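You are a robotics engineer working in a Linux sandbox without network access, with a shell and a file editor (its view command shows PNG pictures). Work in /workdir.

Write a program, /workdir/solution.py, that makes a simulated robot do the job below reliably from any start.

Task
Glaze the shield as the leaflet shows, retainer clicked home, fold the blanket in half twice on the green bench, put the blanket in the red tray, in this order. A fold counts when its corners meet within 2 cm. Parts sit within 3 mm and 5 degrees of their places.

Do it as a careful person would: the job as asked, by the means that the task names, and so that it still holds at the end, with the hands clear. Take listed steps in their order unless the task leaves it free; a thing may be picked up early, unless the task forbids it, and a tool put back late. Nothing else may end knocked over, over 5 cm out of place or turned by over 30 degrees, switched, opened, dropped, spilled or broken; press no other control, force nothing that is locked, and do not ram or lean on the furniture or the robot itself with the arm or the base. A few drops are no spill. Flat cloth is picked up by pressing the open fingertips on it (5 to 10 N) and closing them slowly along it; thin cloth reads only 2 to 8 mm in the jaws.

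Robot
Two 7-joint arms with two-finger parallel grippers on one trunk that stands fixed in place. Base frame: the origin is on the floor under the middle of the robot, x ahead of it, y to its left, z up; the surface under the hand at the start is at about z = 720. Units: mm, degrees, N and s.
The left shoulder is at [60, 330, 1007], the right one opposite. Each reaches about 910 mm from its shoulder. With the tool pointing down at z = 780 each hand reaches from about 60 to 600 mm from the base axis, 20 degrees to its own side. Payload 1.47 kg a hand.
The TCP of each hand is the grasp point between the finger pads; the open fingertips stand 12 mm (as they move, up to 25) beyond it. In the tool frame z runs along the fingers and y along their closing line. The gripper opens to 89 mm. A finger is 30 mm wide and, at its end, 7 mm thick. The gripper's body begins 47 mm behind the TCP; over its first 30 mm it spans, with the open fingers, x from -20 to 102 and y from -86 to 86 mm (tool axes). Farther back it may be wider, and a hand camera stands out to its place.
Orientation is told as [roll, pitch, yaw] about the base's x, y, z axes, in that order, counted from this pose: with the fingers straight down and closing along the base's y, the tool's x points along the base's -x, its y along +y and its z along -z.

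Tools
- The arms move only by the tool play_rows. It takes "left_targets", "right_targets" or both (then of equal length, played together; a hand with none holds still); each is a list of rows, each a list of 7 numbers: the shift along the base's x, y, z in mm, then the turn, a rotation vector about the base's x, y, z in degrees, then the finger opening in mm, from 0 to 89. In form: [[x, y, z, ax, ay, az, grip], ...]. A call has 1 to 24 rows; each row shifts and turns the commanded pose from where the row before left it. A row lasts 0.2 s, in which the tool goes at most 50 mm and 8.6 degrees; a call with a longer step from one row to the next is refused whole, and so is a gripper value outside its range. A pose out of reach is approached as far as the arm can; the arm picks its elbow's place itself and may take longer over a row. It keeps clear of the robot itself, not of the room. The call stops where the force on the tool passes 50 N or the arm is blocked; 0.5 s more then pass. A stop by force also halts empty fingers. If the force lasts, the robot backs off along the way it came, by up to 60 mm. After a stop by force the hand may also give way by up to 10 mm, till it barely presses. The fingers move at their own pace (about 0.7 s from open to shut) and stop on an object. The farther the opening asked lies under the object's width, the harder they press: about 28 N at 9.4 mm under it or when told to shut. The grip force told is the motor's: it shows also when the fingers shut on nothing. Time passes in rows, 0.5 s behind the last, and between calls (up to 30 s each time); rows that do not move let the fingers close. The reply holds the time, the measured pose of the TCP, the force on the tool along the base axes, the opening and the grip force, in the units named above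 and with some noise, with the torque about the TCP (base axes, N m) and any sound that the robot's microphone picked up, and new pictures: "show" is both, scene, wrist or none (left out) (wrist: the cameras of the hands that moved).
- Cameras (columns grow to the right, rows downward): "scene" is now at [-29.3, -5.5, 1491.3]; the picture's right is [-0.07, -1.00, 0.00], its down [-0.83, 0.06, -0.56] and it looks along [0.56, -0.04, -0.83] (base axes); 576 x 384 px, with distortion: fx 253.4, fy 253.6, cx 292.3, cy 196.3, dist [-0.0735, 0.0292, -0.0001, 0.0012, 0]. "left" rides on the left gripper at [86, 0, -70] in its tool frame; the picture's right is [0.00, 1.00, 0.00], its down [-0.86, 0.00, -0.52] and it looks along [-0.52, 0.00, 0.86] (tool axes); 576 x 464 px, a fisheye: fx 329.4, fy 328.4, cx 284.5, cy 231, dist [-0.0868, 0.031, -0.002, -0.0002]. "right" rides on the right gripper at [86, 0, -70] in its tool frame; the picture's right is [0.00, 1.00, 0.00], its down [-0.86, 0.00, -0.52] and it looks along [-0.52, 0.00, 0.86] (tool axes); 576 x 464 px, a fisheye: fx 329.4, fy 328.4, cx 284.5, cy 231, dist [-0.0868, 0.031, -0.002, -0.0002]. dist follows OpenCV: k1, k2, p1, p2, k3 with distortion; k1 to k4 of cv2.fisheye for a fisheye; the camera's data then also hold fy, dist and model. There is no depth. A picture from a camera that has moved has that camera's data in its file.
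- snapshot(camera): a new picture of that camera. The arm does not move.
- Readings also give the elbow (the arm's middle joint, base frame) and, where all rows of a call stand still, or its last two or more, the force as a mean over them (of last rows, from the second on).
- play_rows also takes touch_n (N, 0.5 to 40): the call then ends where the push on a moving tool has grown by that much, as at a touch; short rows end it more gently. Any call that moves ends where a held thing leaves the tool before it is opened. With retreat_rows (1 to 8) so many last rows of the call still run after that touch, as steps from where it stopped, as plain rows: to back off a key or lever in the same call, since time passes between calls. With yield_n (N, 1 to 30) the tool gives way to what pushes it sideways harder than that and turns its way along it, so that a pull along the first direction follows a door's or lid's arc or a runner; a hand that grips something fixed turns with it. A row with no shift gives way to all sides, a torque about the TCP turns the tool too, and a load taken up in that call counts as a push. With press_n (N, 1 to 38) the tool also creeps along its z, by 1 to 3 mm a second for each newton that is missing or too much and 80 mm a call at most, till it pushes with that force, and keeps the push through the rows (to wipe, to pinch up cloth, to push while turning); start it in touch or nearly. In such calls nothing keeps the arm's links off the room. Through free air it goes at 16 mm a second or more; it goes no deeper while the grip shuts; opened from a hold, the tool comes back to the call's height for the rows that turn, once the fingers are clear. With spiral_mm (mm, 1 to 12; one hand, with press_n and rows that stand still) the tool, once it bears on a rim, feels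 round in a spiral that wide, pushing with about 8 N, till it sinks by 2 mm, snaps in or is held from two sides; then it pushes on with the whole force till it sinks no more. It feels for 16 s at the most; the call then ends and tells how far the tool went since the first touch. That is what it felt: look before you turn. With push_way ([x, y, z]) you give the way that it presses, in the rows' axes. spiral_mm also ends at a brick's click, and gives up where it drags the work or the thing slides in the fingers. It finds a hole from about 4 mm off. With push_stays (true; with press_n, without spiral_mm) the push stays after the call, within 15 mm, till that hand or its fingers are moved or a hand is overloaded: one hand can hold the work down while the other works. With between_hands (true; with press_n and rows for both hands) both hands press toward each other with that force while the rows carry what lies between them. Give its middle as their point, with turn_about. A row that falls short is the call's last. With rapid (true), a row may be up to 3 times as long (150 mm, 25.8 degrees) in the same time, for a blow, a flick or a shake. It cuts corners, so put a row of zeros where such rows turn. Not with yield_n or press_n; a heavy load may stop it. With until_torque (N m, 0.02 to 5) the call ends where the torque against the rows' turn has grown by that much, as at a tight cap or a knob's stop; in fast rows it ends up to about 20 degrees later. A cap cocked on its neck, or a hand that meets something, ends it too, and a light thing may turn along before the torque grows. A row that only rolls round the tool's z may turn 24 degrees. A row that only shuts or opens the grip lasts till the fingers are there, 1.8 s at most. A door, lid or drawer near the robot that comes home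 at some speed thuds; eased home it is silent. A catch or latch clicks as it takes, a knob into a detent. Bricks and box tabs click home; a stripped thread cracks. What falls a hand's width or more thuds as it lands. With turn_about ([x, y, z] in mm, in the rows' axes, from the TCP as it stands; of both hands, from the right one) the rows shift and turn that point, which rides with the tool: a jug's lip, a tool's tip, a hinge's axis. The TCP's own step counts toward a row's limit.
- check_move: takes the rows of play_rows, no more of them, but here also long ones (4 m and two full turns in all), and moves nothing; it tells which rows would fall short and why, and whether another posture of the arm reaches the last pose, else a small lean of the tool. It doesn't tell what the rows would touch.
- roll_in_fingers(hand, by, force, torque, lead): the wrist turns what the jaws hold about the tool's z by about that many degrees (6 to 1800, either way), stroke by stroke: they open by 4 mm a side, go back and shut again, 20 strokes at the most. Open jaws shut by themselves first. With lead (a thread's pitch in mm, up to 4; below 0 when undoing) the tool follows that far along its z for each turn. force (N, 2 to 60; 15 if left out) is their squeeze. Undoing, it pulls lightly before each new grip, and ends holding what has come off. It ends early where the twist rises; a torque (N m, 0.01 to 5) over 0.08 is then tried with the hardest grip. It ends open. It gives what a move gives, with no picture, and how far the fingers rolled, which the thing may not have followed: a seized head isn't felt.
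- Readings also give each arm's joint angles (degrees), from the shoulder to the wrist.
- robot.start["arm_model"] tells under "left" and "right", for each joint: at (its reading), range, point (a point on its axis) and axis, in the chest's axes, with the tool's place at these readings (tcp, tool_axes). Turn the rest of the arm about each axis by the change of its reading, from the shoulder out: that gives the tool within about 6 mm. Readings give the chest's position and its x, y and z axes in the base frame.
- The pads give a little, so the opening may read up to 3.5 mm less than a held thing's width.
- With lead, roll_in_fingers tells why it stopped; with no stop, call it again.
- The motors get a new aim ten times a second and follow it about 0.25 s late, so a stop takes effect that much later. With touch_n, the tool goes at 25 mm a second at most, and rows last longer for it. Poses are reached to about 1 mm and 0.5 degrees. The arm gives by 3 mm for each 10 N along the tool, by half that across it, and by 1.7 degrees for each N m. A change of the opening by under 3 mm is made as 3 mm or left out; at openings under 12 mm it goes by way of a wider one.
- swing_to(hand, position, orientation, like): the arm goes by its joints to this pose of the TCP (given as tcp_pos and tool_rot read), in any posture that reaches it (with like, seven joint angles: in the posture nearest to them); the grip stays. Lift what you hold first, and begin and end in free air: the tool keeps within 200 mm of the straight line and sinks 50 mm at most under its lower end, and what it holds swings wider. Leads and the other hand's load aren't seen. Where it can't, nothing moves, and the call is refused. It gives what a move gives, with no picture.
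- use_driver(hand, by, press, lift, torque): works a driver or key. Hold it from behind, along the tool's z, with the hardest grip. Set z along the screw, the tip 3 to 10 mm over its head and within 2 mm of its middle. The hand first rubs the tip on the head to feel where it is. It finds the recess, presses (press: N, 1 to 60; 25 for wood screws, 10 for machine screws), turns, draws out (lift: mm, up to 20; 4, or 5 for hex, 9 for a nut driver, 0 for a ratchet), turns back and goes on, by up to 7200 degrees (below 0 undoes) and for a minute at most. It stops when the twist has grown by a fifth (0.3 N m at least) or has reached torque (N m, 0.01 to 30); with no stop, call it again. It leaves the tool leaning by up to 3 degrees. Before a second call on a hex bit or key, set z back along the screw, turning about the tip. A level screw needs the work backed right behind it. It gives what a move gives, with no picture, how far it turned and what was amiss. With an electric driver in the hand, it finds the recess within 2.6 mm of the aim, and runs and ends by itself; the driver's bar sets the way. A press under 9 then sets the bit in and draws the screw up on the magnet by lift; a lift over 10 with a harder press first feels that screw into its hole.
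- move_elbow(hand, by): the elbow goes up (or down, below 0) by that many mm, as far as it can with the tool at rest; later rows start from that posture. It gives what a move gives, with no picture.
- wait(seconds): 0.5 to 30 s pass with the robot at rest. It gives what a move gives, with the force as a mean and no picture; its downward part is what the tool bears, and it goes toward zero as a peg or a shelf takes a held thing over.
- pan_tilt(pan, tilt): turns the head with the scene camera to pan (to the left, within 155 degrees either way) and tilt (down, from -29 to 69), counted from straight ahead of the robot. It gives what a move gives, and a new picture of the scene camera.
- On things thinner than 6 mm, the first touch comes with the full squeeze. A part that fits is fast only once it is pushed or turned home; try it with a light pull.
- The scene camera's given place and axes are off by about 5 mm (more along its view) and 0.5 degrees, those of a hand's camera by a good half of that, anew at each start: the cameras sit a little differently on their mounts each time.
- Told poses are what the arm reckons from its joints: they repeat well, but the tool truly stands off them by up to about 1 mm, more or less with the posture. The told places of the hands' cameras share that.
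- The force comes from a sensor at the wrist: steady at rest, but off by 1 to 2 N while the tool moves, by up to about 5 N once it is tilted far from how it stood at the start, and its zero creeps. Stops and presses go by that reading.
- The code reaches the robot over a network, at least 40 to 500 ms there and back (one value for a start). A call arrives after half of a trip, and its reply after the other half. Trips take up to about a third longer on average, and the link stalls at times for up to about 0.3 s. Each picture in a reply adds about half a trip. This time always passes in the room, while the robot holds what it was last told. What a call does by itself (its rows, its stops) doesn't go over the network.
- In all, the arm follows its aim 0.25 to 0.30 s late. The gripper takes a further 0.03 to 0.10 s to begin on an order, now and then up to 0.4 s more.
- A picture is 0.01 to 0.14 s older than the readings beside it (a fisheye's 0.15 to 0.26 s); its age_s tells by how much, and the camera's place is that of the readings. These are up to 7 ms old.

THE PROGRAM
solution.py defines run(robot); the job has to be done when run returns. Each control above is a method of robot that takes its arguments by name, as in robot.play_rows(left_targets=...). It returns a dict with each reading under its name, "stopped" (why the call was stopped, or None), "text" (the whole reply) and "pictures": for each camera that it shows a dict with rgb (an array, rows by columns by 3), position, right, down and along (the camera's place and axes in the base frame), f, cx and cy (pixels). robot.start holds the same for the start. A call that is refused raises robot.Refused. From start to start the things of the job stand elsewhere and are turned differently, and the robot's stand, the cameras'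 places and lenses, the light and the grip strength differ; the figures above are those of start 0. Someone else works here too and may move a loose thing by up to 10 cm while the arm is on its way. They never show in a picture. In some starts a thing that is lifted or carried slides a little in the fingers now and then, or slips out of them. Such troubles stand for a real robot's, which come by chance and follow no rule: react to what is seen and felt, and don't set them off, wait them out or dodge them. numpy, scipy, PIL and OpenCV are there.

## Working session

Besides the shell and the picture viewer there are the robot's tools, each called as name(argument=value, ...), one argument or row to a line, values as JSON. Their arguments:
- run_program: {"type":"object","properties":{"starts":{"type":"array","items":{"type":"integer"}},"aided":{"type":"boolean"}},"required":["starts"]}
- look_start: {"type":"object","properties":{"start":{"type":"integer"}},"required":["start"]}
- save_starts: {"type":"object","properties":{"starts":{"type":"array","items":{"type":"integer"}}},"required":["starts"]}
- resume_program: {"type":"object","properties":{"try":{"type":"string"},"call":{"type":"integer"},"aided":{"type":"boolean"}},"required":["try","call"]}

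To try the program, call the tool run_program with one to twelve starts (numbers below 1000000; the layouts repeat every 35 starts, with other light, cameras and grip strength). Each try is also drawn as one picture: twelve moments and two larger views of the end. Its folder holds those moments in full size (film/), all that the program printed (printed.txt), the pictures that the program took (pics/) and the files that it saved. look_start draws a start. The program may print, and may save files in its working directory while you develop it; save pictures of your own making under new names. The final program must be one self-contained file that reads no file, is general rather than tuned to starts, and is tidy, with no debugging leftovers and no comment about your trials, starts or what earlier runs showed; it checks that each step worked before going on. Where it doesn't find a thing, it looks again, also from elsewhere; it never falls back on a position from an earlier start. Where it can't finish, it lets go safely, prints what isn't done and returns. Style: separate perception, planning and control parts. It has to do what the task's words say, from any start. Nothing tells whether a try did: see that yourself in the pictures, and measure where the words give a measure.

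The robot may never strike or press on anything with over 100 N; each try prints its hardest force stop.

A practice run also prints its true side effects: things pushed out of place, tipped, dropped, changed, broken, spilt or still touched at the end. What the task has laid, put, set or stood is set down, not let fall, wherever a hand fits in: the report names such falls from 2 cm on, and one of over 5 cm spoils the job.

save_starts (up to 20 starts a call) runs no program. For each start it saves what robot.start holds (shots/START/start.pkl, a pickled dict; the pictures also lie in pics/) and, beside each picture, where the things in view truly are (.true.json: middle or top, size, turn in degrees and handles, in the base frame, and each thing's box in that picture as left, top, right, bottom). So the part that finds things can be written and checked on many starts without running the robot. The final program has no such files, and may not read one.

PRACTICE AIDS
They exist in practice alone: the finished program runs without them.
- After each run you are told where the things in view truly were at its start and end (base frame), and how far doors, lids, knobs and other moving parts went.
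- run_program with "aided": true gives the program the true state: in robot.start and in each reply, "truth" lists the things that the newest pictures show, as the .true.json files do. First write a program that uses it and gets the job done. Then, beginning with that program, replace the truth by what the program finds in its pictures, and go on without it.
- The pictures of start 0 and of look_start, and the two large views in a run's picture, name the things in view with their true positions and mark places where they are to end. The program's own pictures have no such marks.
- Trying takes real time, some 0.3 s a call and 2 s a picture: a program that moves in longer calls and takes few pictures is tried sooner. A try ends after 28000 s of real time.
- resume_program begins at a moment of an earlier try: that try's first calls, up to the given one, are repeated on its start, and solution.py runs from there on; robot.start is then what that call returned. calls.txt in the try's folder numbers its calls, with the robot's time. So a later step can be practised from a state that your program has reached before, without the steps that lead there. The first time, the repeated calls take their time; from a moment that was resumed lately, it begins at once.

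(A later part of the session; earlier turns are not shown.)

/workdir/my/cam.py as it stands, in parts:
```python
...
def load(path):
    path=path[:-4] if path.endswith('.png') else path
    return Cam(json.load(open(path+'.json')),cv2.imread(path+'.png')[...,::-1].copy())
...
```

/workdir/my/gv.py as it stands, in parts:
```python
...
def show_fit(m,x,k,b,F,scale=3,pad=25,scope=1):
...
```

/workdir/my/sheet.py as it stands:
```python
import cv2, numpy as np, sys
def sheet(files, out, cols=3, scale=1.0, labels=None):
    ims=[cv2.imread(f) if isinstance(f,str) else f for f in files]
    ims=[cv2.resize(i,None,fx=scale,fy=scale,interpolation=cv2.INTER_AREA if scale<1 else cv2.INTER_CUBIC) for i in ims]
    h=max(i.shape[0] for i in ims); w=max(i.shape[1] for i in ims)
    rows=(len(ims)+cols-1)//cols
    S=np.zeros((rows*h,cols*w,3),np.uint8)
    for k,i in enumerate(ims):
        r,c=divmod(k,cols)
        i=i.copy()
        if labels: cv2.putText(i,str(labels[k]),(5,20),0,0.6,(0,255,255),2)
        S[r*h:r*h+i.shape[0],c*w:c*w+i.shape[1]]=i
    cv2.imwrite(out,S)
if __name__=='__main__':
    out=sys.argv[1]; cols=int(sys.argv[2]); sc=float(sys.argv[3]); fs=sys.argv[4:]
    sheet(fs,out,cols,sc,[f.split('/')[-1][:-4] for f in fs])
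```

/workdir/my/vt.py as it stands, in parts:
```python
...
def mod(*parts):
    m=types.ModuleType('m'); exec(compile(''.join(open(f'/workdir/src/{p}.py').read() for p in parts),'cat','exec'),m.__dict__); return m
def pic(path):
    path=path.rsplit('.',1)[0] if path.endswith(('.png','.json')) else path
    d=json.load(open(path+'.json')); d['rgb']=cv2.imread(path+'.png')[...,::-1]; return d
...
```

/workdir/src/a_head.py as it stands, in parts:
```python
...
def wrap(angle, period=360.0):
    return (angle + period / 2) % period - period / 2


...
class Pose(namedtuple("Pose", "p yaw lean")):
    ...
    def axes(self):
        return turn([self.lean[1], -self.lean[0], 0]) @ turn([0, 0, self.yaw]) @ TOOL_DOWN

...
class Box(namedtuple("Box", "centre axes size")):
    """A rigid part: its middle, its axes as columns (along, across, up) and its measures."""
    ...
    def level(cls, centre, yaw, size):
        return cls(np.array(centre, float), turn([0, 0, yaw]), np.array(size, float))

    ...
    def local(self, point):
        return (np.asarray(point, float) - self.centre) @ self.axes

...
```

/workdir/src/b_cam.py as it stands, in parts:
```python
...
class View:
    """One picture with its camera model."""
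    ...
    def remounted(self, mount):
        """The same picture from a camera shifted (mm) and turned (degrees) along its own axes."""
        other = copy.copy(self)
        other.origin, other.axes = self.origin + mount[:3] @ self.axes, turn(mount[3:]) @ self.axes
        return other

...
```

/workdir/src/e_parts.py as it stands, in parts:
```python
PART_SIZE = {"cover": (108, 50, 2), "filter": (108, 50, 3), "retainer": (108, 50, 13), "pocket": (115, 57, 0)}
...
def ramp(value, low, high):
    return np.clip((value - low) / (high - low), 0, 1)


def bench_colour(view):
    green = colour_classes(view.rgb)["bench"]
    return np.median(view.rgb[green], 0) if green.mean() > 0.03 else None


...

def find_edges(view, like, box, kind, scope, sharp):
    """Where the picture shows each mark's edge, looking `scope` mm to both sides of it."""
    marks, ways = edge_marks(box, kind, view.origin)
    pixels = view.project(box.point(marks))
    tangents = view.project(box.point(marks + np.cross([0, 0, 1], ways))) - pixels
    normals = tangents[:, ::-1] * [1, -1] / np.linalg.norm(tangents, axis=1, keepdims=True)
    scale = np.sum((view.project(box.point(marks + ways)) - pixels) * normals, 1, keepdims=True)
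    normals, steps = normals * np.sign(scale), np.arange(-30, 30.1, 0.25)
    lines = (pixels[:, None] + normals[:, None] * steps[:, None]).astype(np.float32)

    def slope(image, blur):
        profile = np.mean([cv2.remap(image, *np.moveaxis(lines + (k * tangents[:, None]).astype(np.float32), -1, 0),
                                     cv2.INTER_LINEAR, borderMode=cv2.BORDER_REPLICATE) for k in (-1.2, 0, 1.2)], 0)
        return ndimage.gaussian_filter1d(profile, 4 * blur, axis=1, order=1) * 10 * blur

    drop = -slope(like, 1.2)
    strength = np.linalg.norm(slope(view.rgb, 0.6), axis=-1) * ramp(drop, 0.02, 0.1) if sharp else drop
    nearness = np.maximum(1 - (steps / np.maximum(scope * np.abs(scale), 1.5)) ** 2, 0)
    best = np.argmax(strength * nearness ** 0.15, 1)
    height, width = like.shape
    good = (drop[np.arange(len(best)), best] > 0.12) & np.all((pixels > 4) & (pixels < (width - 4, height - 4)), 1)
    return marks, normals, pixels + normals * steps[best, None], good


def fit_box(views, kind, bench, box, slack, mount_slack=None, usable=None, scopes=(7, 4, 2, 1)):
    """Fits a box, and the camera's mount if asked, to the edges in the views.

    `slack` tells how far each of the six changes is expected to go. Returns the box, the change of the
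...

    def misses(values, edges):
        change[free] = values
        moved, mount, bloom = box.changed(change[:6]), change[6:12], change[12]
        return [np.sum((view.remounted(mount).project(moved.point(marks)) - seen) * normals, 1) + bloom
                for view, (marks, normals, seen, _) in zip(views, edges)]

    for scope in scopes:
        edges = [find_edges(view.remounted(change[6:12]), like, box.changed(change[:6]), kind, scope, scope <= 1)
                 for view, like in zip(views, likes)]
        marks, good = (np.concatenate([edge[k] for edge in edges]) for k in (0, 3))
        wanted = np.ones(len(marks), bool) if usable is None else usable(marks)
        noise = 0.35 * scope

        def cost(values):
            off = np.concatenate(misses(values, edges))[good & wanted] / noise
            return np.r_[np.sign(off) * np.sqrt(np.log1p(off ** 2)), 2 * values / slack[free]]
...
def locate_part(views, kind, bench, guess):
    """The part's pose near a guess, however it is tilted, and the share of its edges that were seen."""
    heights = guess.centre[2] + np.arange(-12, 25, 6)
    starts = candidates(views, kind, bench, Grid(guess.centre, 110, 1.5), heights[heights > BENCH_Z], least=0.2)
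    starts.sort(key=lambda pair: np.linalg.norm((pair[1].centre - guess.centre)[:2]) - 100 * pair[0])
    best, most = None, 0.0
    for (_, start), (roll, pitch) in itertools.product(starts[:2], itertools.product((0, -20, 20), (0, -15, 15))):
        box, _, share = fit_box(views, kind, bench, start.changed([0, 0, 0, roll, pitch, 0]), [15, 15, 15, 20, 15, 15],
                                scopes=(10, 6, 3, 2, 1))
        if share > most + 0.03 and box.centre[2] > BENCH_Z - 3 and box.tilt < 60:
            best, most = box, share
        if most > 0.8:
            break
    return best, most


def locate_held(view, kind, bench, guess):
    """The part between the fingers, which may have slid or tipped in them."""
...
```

```bash
cd /workdir && cat my/vt.py my/gv.py my/t2b.py; ls runs/009_start2/v | tr '\n' ' '; ls runs/009_start6/v | tr '\n' ' '
```

```text
import sys; sys.path.insert(0,'/workdir'); sys.path.insert(0,'/workdir/my')
import json, numpy as np, cv2, glob, types
from sheet import sheet
def mod(*parts):
    m=types.ModuleType('m'); exec(compile(''.join(open(f'/workdir/src/{p}.py').read() for p in parts),'cat','exec'),m.__dict__); return m
def pic(path):
    path=path.rsplit('.',1)[0] if path.endswith(('.png','.json')) else path
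    d=json.load(open(path+'.json')); d['rgb']=cv2.imread(path+'.png')[...,::-1]; return d
def tr(d,name): return [t for t in d.get('truth') or [] if t['name']==name]
def draw(o,marks=(),pairs=(),scale=1):
    im=o.top.astype(np.uint8)[::-1,::-1,::-1].copy(); H,W=im.shape[:2]
    im=cv2.resize(im,None,fx=scale,fy=scale)
    def px(p):
        c=o.grid.cell(p); return (int((W-1-c[1]+.5)*scale),int((H-1-c[0]+.5)*scale))
    for p,s in zip(o.rim,o.seen):
        if not s: cv2.circle(im,px(p),0,(0,0,255),1)
    for m in marks: cv2.circle(im,px(m),4,(255,0,255),1)
    for v in o.vertices:
        cv2.line(im,px(v.xy),px(v.xy+v.inward*15),(255,255,0),1)
        q=px(v.xy); cv2.putText(im,'%d/%d %d %d'%(v.angle,v.blunt,*v.runs),(min(max(q[0]-40,0),im.shape[1]-110),max(q[1]-4,10)),0,0.38,(255,255,255),1)
    for a,b in pairs: cv2.line(im,px(a),px(b),(0,255,0),1)
    return im
from vt import *
def show_fit(m,x,k,b,F,scale=3,pad=25,scope=1):
    like=m.likeness(x.rgb,k,b)
    marks,normals,seen,good=m.find_edges(x,like,F,k,scope,scope<=1)
    px=x.project(F.point(marks)); lo=np.maximum(px.min(0).astype(int)-pad,0); hi=px.max(0).astype(int)+pad
    im=np.clip(x.rgb*1.4,0,255).astype(np.uint8)[lo[1]:hi[1],lo[0]:hi[0],::-1]; im=cv2.resize(im,None,fx=scale,fy=scale,interpolation=cv2.INTER_CUBIC)
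    f=lambda p:tuple(int(round(v)) for v in (p-lo+.5)*scale-.5)
    for p,q,g in zip(px,seen,good):
        cv2.circle(im,f(p),1,(255,255,0),-1)
        if g: cv2.circle(im,f(q),1,(0,0,255),-1)
    return im
exec(open('t2.py').read().split('for s in range(6)')[0])
from gv import show_fit
ims=[]
def V(R,PO,n,rig):
    x=m.View(pic(R+'%03d_left'%n)); p,A=PO[n]; A=A@m.TOOL_DOWN
    if not rig: rig+=[(x.origin-p)@A,x.axes@A]
    x.origin=p+A@rig[0]; x.axes=rig[1]@A.T; return x
for s in range(6):
    R=f'/workdir/runs/008_start{s}/v/'; PO=poses(s); rig=[]
    d=pic(R+'004_left'); v=V(R,PO,4,rig); b=m.bench_colour(v)
    S=np.array(tr(d,'hand shield')[0]['centre'],float)
    g=m.Grid(S[:2]+[-180,-100],(200,300),2.0)
    P=m.candidates([v],'pocket',b,g,[744])[0][1]
    vs=[V(R,PO,f,rig) for f in (6,8,10,12)]
    box,mt,q=m.fit_box(vs,'pocket',b,P,[10,10,0,0,0,5],[3,3,3,.4,.4,.4]); print('pocket',box.centre-S,mt,[round(a,2) for a,_ in m.candidates([v],'retainer',b,g,[727],least=.2)])
    for k,n in (('cover',14),('filter',32),('cover',50),('retainer',68)):
        d=pic(R+'%03d_left'%n); x=V(R,PO,n,rig).remounted(mt)
        z={'cover':733,'filter':733.5,'retainer':726.5}[k]
        c=m.candidates([x],k,b,m.Grid(PO[n][0],100,2.0),[z])
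        if not c: print(s,k,'none'); continue
        sc,B=min(c,key=lambda p:np.linalg.norm((p[1].centre-PO[n][0])[:2]))
        F,_,q=m.fit_box([x],k,b,B,[10,10,10,10,10,10])
        t=min([t for t in d['truth'] if t['name']=={'cover':'cover lens','filter':'filter lens','retainer':'lens retainer'}[k]],key=lambda t:np.linalg.norm(F.centre-t['centre']))
        print(s,k[:3],'%.2f'%sc,(F.centre-t['centre'])[:2],'%.1f dy%.1f tilt%.1f q%.2f'%(F.centre[2],m.wrap(F.yaw-t['yaw'],180),F.tilt,q),end=' | ')
        for n2 in (n+5,n+7):
            x=V(R,PO,n2,rig).remounted(mt); p,A=PO[n2]
            B=m.Box(p+A@[0,0,-20.6 if k!='retainer' else -22.2],A,np.array(m.PART_SIZE[k],float))
            F,_,q=m.fit_box([x],k,b,B,[6,0.5,3,2,4,0.4],usable=lambda k:(k[:,0]<-20)|(k[:,0]>53))
            print(B.local(F.centre).round(1),Ro.from_matrix(A.T@F.axes).as_rotvec(degrees=True).round(1),'%.2f'%q,end=' ')
            if q<0.7 and len(ims)<8: ims.append(show_fit(m,x,k,b,F,scale=1.5))
        print()
sheet(ims,'/workdir/my/a.png',4)
003_left.json 003_left.png 004_left.json 004_left.png 005_left.json 005_left.png 006_left.json 006_left.png 007_left.json 007_left.png 008_left.json 008_left.png 009_left.json 009_left.png 010_left.json 010_left.png 011_left.json 011_left.png 016_left.json 016_left.png 022_left.json 022_left.png 023_left.json 023_left.png 024_left.json 024_left.png 030_left.json 030_left.png 031_left.json 031_left.png 032_left.json 032_left.png 037_left.json 037_left.png 039_left.json 039_left.png 040_left.json 040_left.png 041_left.json 041_left.png 042_left.json 042_left.png 043_left.json 043_left.png 053_left.json 053_left.png 054_left.json 054_left.png 055_left.json 055_left.png 056_left.json 056_left.png 057_left.json 057_left.png 058_left.json 058_left.png 059_left.json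 059_left.png 060_left.json 060_left.png 061_left.json 061_left.png 062_left.json 062_left.png 063_left.json 063_left.png 064_left.json 064_left.png 065_left.json 065_left.png 066_left.json 066_left.png 067_left.json 067_left.png 068_left.json 068_left.png 069_left.json 069_left.png 003_left.json 003_left.png 004_left.json 004_left.png 005_left.json 005_left.png 006_left.json 006_left.png 007_left.json 007_left.png 008_left.json 008_left.png 009_left.json 009_left.png 010_left.json 010_left.png 011_left.json 011_left.png 016_left.json 016_left.png 018_left.json 018_left.png 019_left.json 019_left.png 020_left.json 020_left.png 025_left.json 025_left.png 031_left.json 031_left.png 032_left.json 032_left.png 033_left.json 033_left.png 034_left.json 034_left.png 035_left.json 035_left.png 036_left.json 036_left.png 037_left.json 037_left.png 038_left.json 038_left.png 039_left.json 039_left.png 040_left.json 040_left.png 041_left.json 041_left.png 046_left.json 046_left.png 051_left.json 051_left.png 052_left.json 052_left.png 053_left.json 053_left.png 054_left.json 054_left.png 055_left.json 055_left.png 060_left.json 060_left.png 065_left.json 065_left.png 066_left.json 066_left.png 067_left.json 067_left.png 072_left.json 072_left.png 076_left.json 076_left.png 080_left.json 080_left.png 084_left.json 084_left.png 094_left.json 094_left.png 095_left.json 095_left.png 096_left.json 096_left.png 103_left.json 103_left.png 104_left.json 104_left.png 105_left.json 105_left.png 112_left.json 112_left.png 113_left.json 113_left.png 114_left.json 114_left.png 121_left.json 121_left.png 122_left.json 122_left.png 123_left.json 123_left.png 130_left.json 130_left.png 131_left.json 131_left.png 132_left.json 132_left.png 139_left.json 139_left.png 140_left.json 140_left.png 141_left.json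 141_left.png 147_left.json 147_left.png 148_left.json 148_left.png 149_left.json 149_left.png 156_left.json 156_left.png 157_left.json 157_left.png 158_left.json 158_left.png 164_left.json 164_left.png 165_left.json 165_left.png 166_left.json 166_left.png 172_left.json 172_left.png 173_left.json 173_left.png 174_left.json 174_left.png 180_left.json 180_left.png 181_left.json 181_left.png 182_left.json 182_left.png 188_left.json 188_left.png 189_left.json 189_left.png 190_left.json 190_left.png 196_left.json 196_left.png 197_left.json 197_left.png 198_left.json 198_left.png 206_left.json 206_left.png 207_left.json 207_left.png 208_left.json 208_left.png 214_left.json 214_left.png 215_left.json 215_left.png 216_left.json 216_left.png 222_left.json 222_left.png 223_left.json 223_left.png 224_left.json 224_left.png 230_left.json 230_left.png 231_left.json 231_left.png 232_left.json 232_left.png 238_left.json 238_left.png 239_left.json 239_left.png 240_left.json 240_left.png 246_left.json 246_left.png 247_left.json 247_left.png 248_left.json 248_left.png 254_left.json 254_left.png 
```

```bash
cd /workdir && cat > my/t3.py <<'E'
from vt import *
from gv import show_fit
from scipy.spatial.transform import Rotation as Ro
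import re
m=mod('a_head','b_cam','e_parts','f_reach','g_glplan')
np.set_printoptions(precision=1,suppress=True,linewidth=200)
class Run:
    def __init__(s,name):
        s.R=f'/workdir/runs/{name}/'; s.rig=None; s.mt=np.zeros(6)
        v=s.view(3); s.b=m.bench_colour(v)
        l=[x for x in open(s.R+'log.txt') if x.startswith('calibrated')][0]
        s.mt=np.array(re.findall(r'\[([^\]]*)\]',l)[1].split(),float)
    def view(s,n):
        d=pic(s.R+'v/%03d_left'%n); x=m.View(d); p=np.array(d['reading']['left_tcp_pos']); A=Ro.from_euler('xyz',d['reading']['left_tool_rot'],degrees=True).as_matrix()@m.TOOL_DOWN
        if s.rig is None: s.rig=[(x.origin-p)@A,x.axes@A]
        x.origin=p+A@s.rig[0]; x.axes=s.rig[1]@A.T; x=x.remounted(s.mt); x.truth=d['truth']; x.tcp=p; return x
if __name__=='__main__':
    ims=[]
    for run,ns in (('009_start2',(23,24)),('009_start2',(40,41)),('009_start2',(54,55)),('009_start6',(32,33)),('009_start6',(35,36))):
        r=Run(run); vs=[r.view(n) for n in ns]; t=[u for u in vs[0].truth if u['name']=='filter lens'][0]
        F,q=m.locate_part(vs,'filter',r.b,m.Box.level(t['centre'],t['yaw'],m.PART_SIZE['filter']))
        print(run,ns,t['centre'],t['yaw'],t['tilt'],F.centre,round(F.yaw,1),round(F.tilt,1),round(q,2))
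        ims+=[show_fit(m,v,'filter',r.b,F,scale=1.6) for v in vs]
    sheet(ims,'/workdir/my/a.png',4)
E
cd my && python3 t3.py
```

```text
009_start2 (23, 24) [443.0, 403.0, 733.0] 4.0 0 [443.4 402.2 734.6] 4.1 0.4 0.72
009_start2 (40, 41) [597.0, 436.0, 744.0] -47.0 8 [596.7 435.8 743.5] 132.9 8.7 0.53
009_start2 (54, 55) [600.0, 438.0, 744.0] -54.0 8 [600.4 437.3 743.7] 126.4 10.6 0.46
009_start6 (32, 33) [389.0, 351.0, 733.0] 7.0 0 [384.1 350.7 730.7] 5.6 5.6 0.51
009_start6 (35, 36) [389.0, 351.0, 733.0] 7.0 0 [390.5 351.7 733.1] 7.4 3.0 0.69
```

View /workdir/my/a.png

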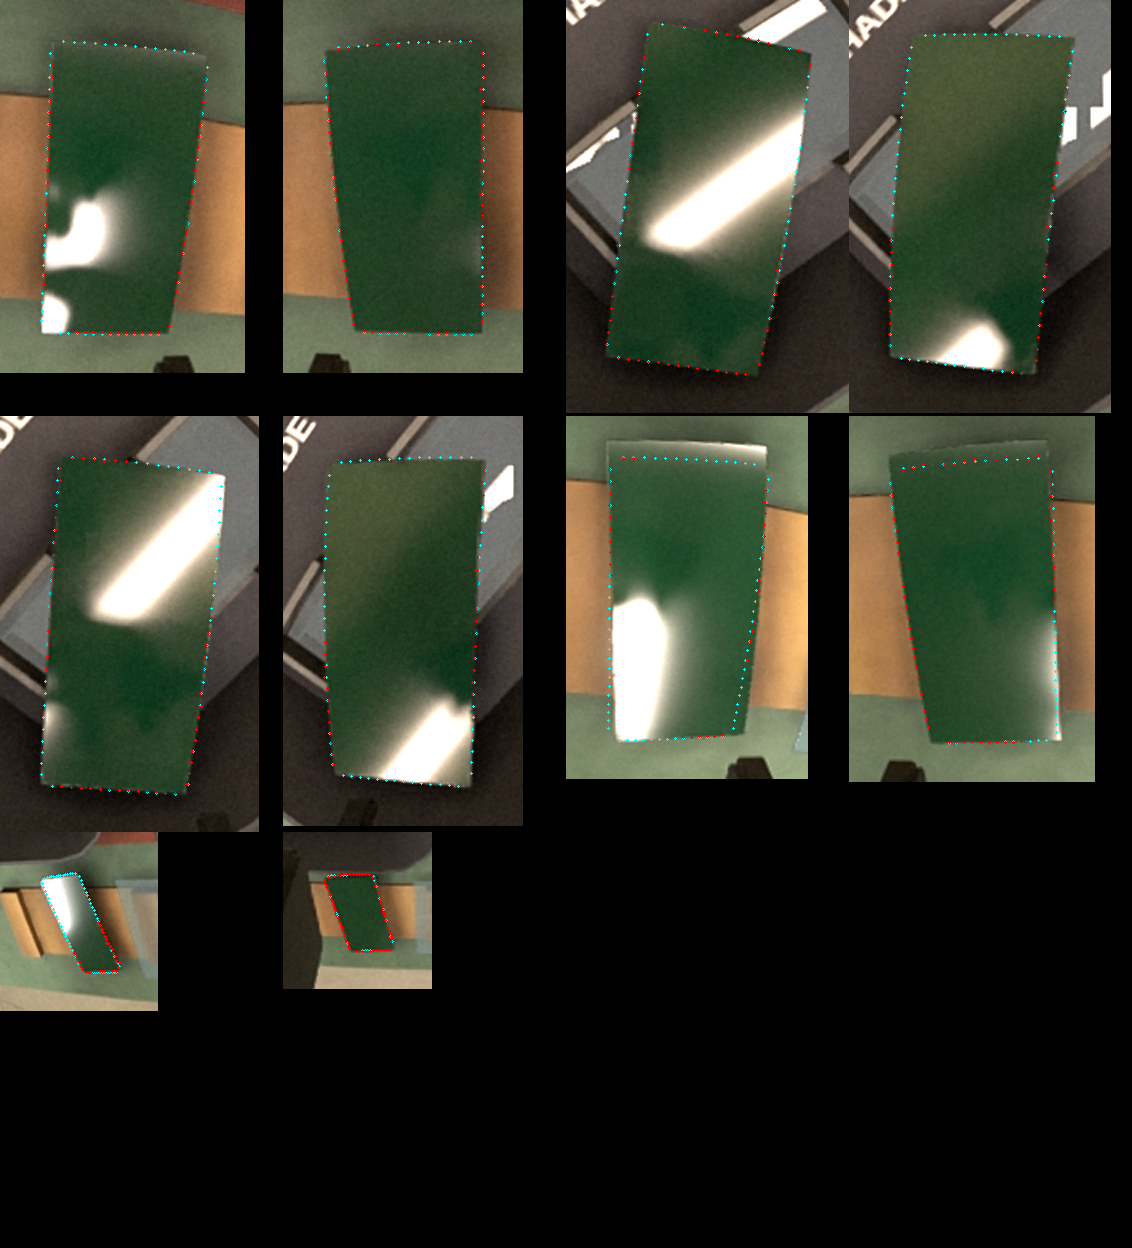

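```bash
cd /workdir && python3 - <<'E'
p='src/e_parts.py'; s=open(p).read()
old=s[s.index("    drop = -slope(like, 1.2)\n"):s.index("    return marks, normals, pixels + normals * steps[best, None], good")]
new='''    drop = -slope(like, 1.2)
    if kind == "filter" and scope < 5:
        clarity = np.linalg.norm(slope(np.log(view.rgb + 8), 0.7), axis=-1)
        strength = clarity * (0.5 + 0.5 * ramp(drop, 0.02, 0.1))
    else:
        clarity = drop
        strength = np.linalg.norm(slope(view.rgb, 0.6), axis=-1) * ramp(drop, 0.02, 0.1) if scope <= 1 else drop
    nearness = np.maximum(1 - (steps / np.maximum(scope * np.abs(scale), 1.5)) ** 2, 0)
    best = np.argmax(strength * nearness ** 0.15, 1)
    height, width = like.shape
    good = (clarity[np.arange(len(best)), best] > 0.12) & np.all((pixels > 4) & (pixels < (width - 4, height - 4)), 1)
'''
s=s.replace(old,new).replace("def find_edges(view, like, box, kind, scope, sharp):","def find_edges(view, like, box, kind, scope):").replace("kind, scope, scope <= 1)","kind, scope)")
s=s.replace("scopes=(10, 6, 3, 2, 1))","scopes=(10, 6, 4, 3, 2, 1))").replace("        if most > 0.8:\n            break\n    return best, most\n\n\ndef locate_held","        if most > 0.88:\n            break\n    return best, most\n\n\ndef locate_held")
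open(p,'w').write(s)
p='my/gv.py'; s=open(p).read(); open(p,'w').write(s.replace("k,scope,scope<=1)","k,scope)"))
E
cat > my/t4.py <<'E'
from t3 import *
import time
ims=[]
for s in (2,5,6,7,8,9,10,11):
    r=Run('009_start%d'%s); fs=sorted(int(f[-13:-10]) for f in glob.glob(r.R+'v/*_left.json')); n=0
    for a in fs:
        if a+1 in fs and a>8 and n<4:
            da,db=(json.load(open(r.R+'v/%03d_left.json'%k)) for k in (a,a+1))
            pa,pb=(np.array(d['reading']['left_tcp_pos']) for d in (da,db))
            t=[u for u in da['truth'] if u['name']=='filter lens']
            if t and abs(np.linalg.norm(pa-pb)-60)<4 and np.linalg.norm(((pa+pb)/2-t[0]['centre'])[:2])<25:
                t=t[0]; n+=1; vs=[r.view(a),r.view(a+1)]; t0=time.time()
                F,q=m.locate_part(vs,'filter',r.b,m.Box.level(t['centre'],t['yaw'],m.PART_SIZE['filter']))
                print(s,a,t['centre'],t['tilt'],F.centre-t['centre'],round(m.wrap(F.yaw-t['yaw'],180),1),round(F.tilt,1),round(q,2),'%.1fs'%(time.time()-t0))
    for a in fs[:45]:
        d=json.load(open(r.R+'v/%03d_left.json'%a)); t=[u for u in d['truth'] if u['name']=='filter lens']
        if t and t[0]['centre'][2]>780:
            x=r.view(a); A=Ro.from_euler('xyz',d['reading']['left_tool_rot'],degrees=True).as_matrix()
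            B=m.Box(x.tcp+[0,0,-20.5],A,np.array(m.PART_SIZE['filter'],float)); F,q=m.locate_held(x,'filter',r.b,B)
            print('    held',a,F.centre-t[0]['centre'],B.local(F.centre),round(F.tilt,1),t[0]['tilt'],round(q,2))
E
cd my && python3 t4.py
```

```text
2 23 [443.0, 403.0, 733.0] 0 [ 0.7 -0.8  1.7] 0.1 0.2 0.94 1.3s
2 31 [444.0, 403.0, 733.0] 0 [-0.5 -0.   1.5] -0.5 0.2 0.93 1.2s
2 42 [597.0, 436.0, 744.0] 8 [-0.4 -0.1 -0.5] -0.1 10.2 0.96 1.1s
2 57 [600.0, 438.0, 744.0] 8 [ 0.4 -0.7  0.5] 0.4 10.3 0.82 2.9s
5 23 [390.0, 299.0, 733.0] 0 [-0.4  0.5  0.6] -0.2 1.6 0.86 3.4s
    held 29 [ 0.1  0.6 -1. ] [ 0.6  0.3 -0. ] 0.2 0 0.91
6 32 [389.0, 351.0, 733.0] 0 [ 1.1 -0.2  1.2] 0.1 0.3 0.97 1.0s
6 37 [389.0, 351.0, 733.0] 0 [ 1.1 -0.1  1.3] 0.1 0.4 0.97 1.4s
6 40 [389.0, 351.0, 733.0] 0 [ 1.1 -0.2  1.4] 0.0 0.1 0.96 1.2s
6 52 [556.0, 363.0, 736.0] 0 [-0.1 -0.1  1.6] 0.2 0.6 0.94 1.0s
    held 46 [0.2 0.  0.4] [ 1.   0.  -0.4] 0.4 1 0.95
7 23 [426.0, 313.0, 733.0] 0 [0.5 0.1 1.1] 0.4 1.2 0.88 1.0sTraceback (most recent call last):
  File "/workdir/my/t4.py", line 14, in <module>
    print(s,a,t['centre'],t['tilt'],F.centre-t['centre'],round(m.wrap(F.yaw-t['yaw'],180),1),round(F.tilt,1),round(q,2),'%.1fs'%(time.time()-t0))
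                                    ^^^^^^^^
AttributeError: 'NoneType' object has no attribute 'centre'
```

```bash
cd /workdir/my && sed -i 's/^                print(s,a,t/                if F is None: print(s,a,t,"NONE"); continue\n                print(s,a,t/' t4.py && sed -i 's/for s in (2,5,6,7,8,9,10,11)/for s in (7,8,9,10,11)/' t4.py && python3 t4.py | cut -c1-200
```

```text
7 23 [426.0, 313.0, 733.0] 0 [0.5 0.1 1.1] 0.4 1.2 0.88 1.5s
7 74 {'name': 'filter lens', 'centre': [601.0, 308.0, 736.0], 'size': [108.0, 50.0, 3.0], 'yaw': -88.0, 'tilt': 0, 'foot_top_z': [735.0, 738.0]} NONE
    held 29 [ 0.7  1.5 -0.3] [ 1.1 -0.2  0.2] 0.2 0 0.98
8 23 [488.0, 348.0, 733.0] 0 [-0.2 -0.   1.4] 0.1 0.3 0.94 1.4s
    held 29 [-0.2  0.8 -0.3] [ 0.8 -0.1 -1.2] 0.3 0 0.95
9 47 [483.0, 363.0, 733.0] 0 [0.1 0.4 0.4] -0.3 0.0 0.9 1.5s
    held 53 [-0.5  0.9 -1. ] [ 0.8 -0.  -0.6] 0.5 0 0.93
10 22 [392.0, 407.0, 733.0] 0 [-0.1  0.5 -1.2] 0.1 0.6 0.94 1.4s
10 31 [428.0, 400.0, 752.0] 18 [ 0.2  0.3 -0.9] 0.4 18.6 0.82 4.0s
10 43 [392.0, 407.0, 733.0] 0 [0.2 0.5 0.4] -0.2 0.9 0.95 1.5s
    held 37 [-0.1  1.5 -1. ] [ 0.5 -0.1  1.8] 5.3 6 0.98
    held 49 [-0.1  0.9 -0.7] [ 0.7  0.2 -0.1] 0.4 1 1.0
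11 107 [488.0, 312.0, 733.0] 0 [ 0.6 -0.7  0.6] 0.0 0.5 0.95 1.5s
11 151 [640.0, 298.0, 736.0] 0 [ 0.5 -0.5  4.9] -0.5 4.2 0.88 4.0s
11 223 {'name': 'filter lens', 'centre': [631.0, 291.0, 736.0], 'size': [108.0, 50.0, 3.0], 'yaw': -85.0, 'tilt': 0, 'foot_top_z': [735.0, 738.0]} NONE
11 224 {'name': 'filter lens', 'centre': [631.0, 291.0, 736.0], 'size': [108.0, 50.0, 3.0], 'yaw': -85.0, 'tilt': 0, 'foot_top_z': [735.0, 738.0]} NONE
    held 113 [ 0.3 -0.3 -0.1] [ 0.5  0.2 -0. ] 1.1 0 0.95
```

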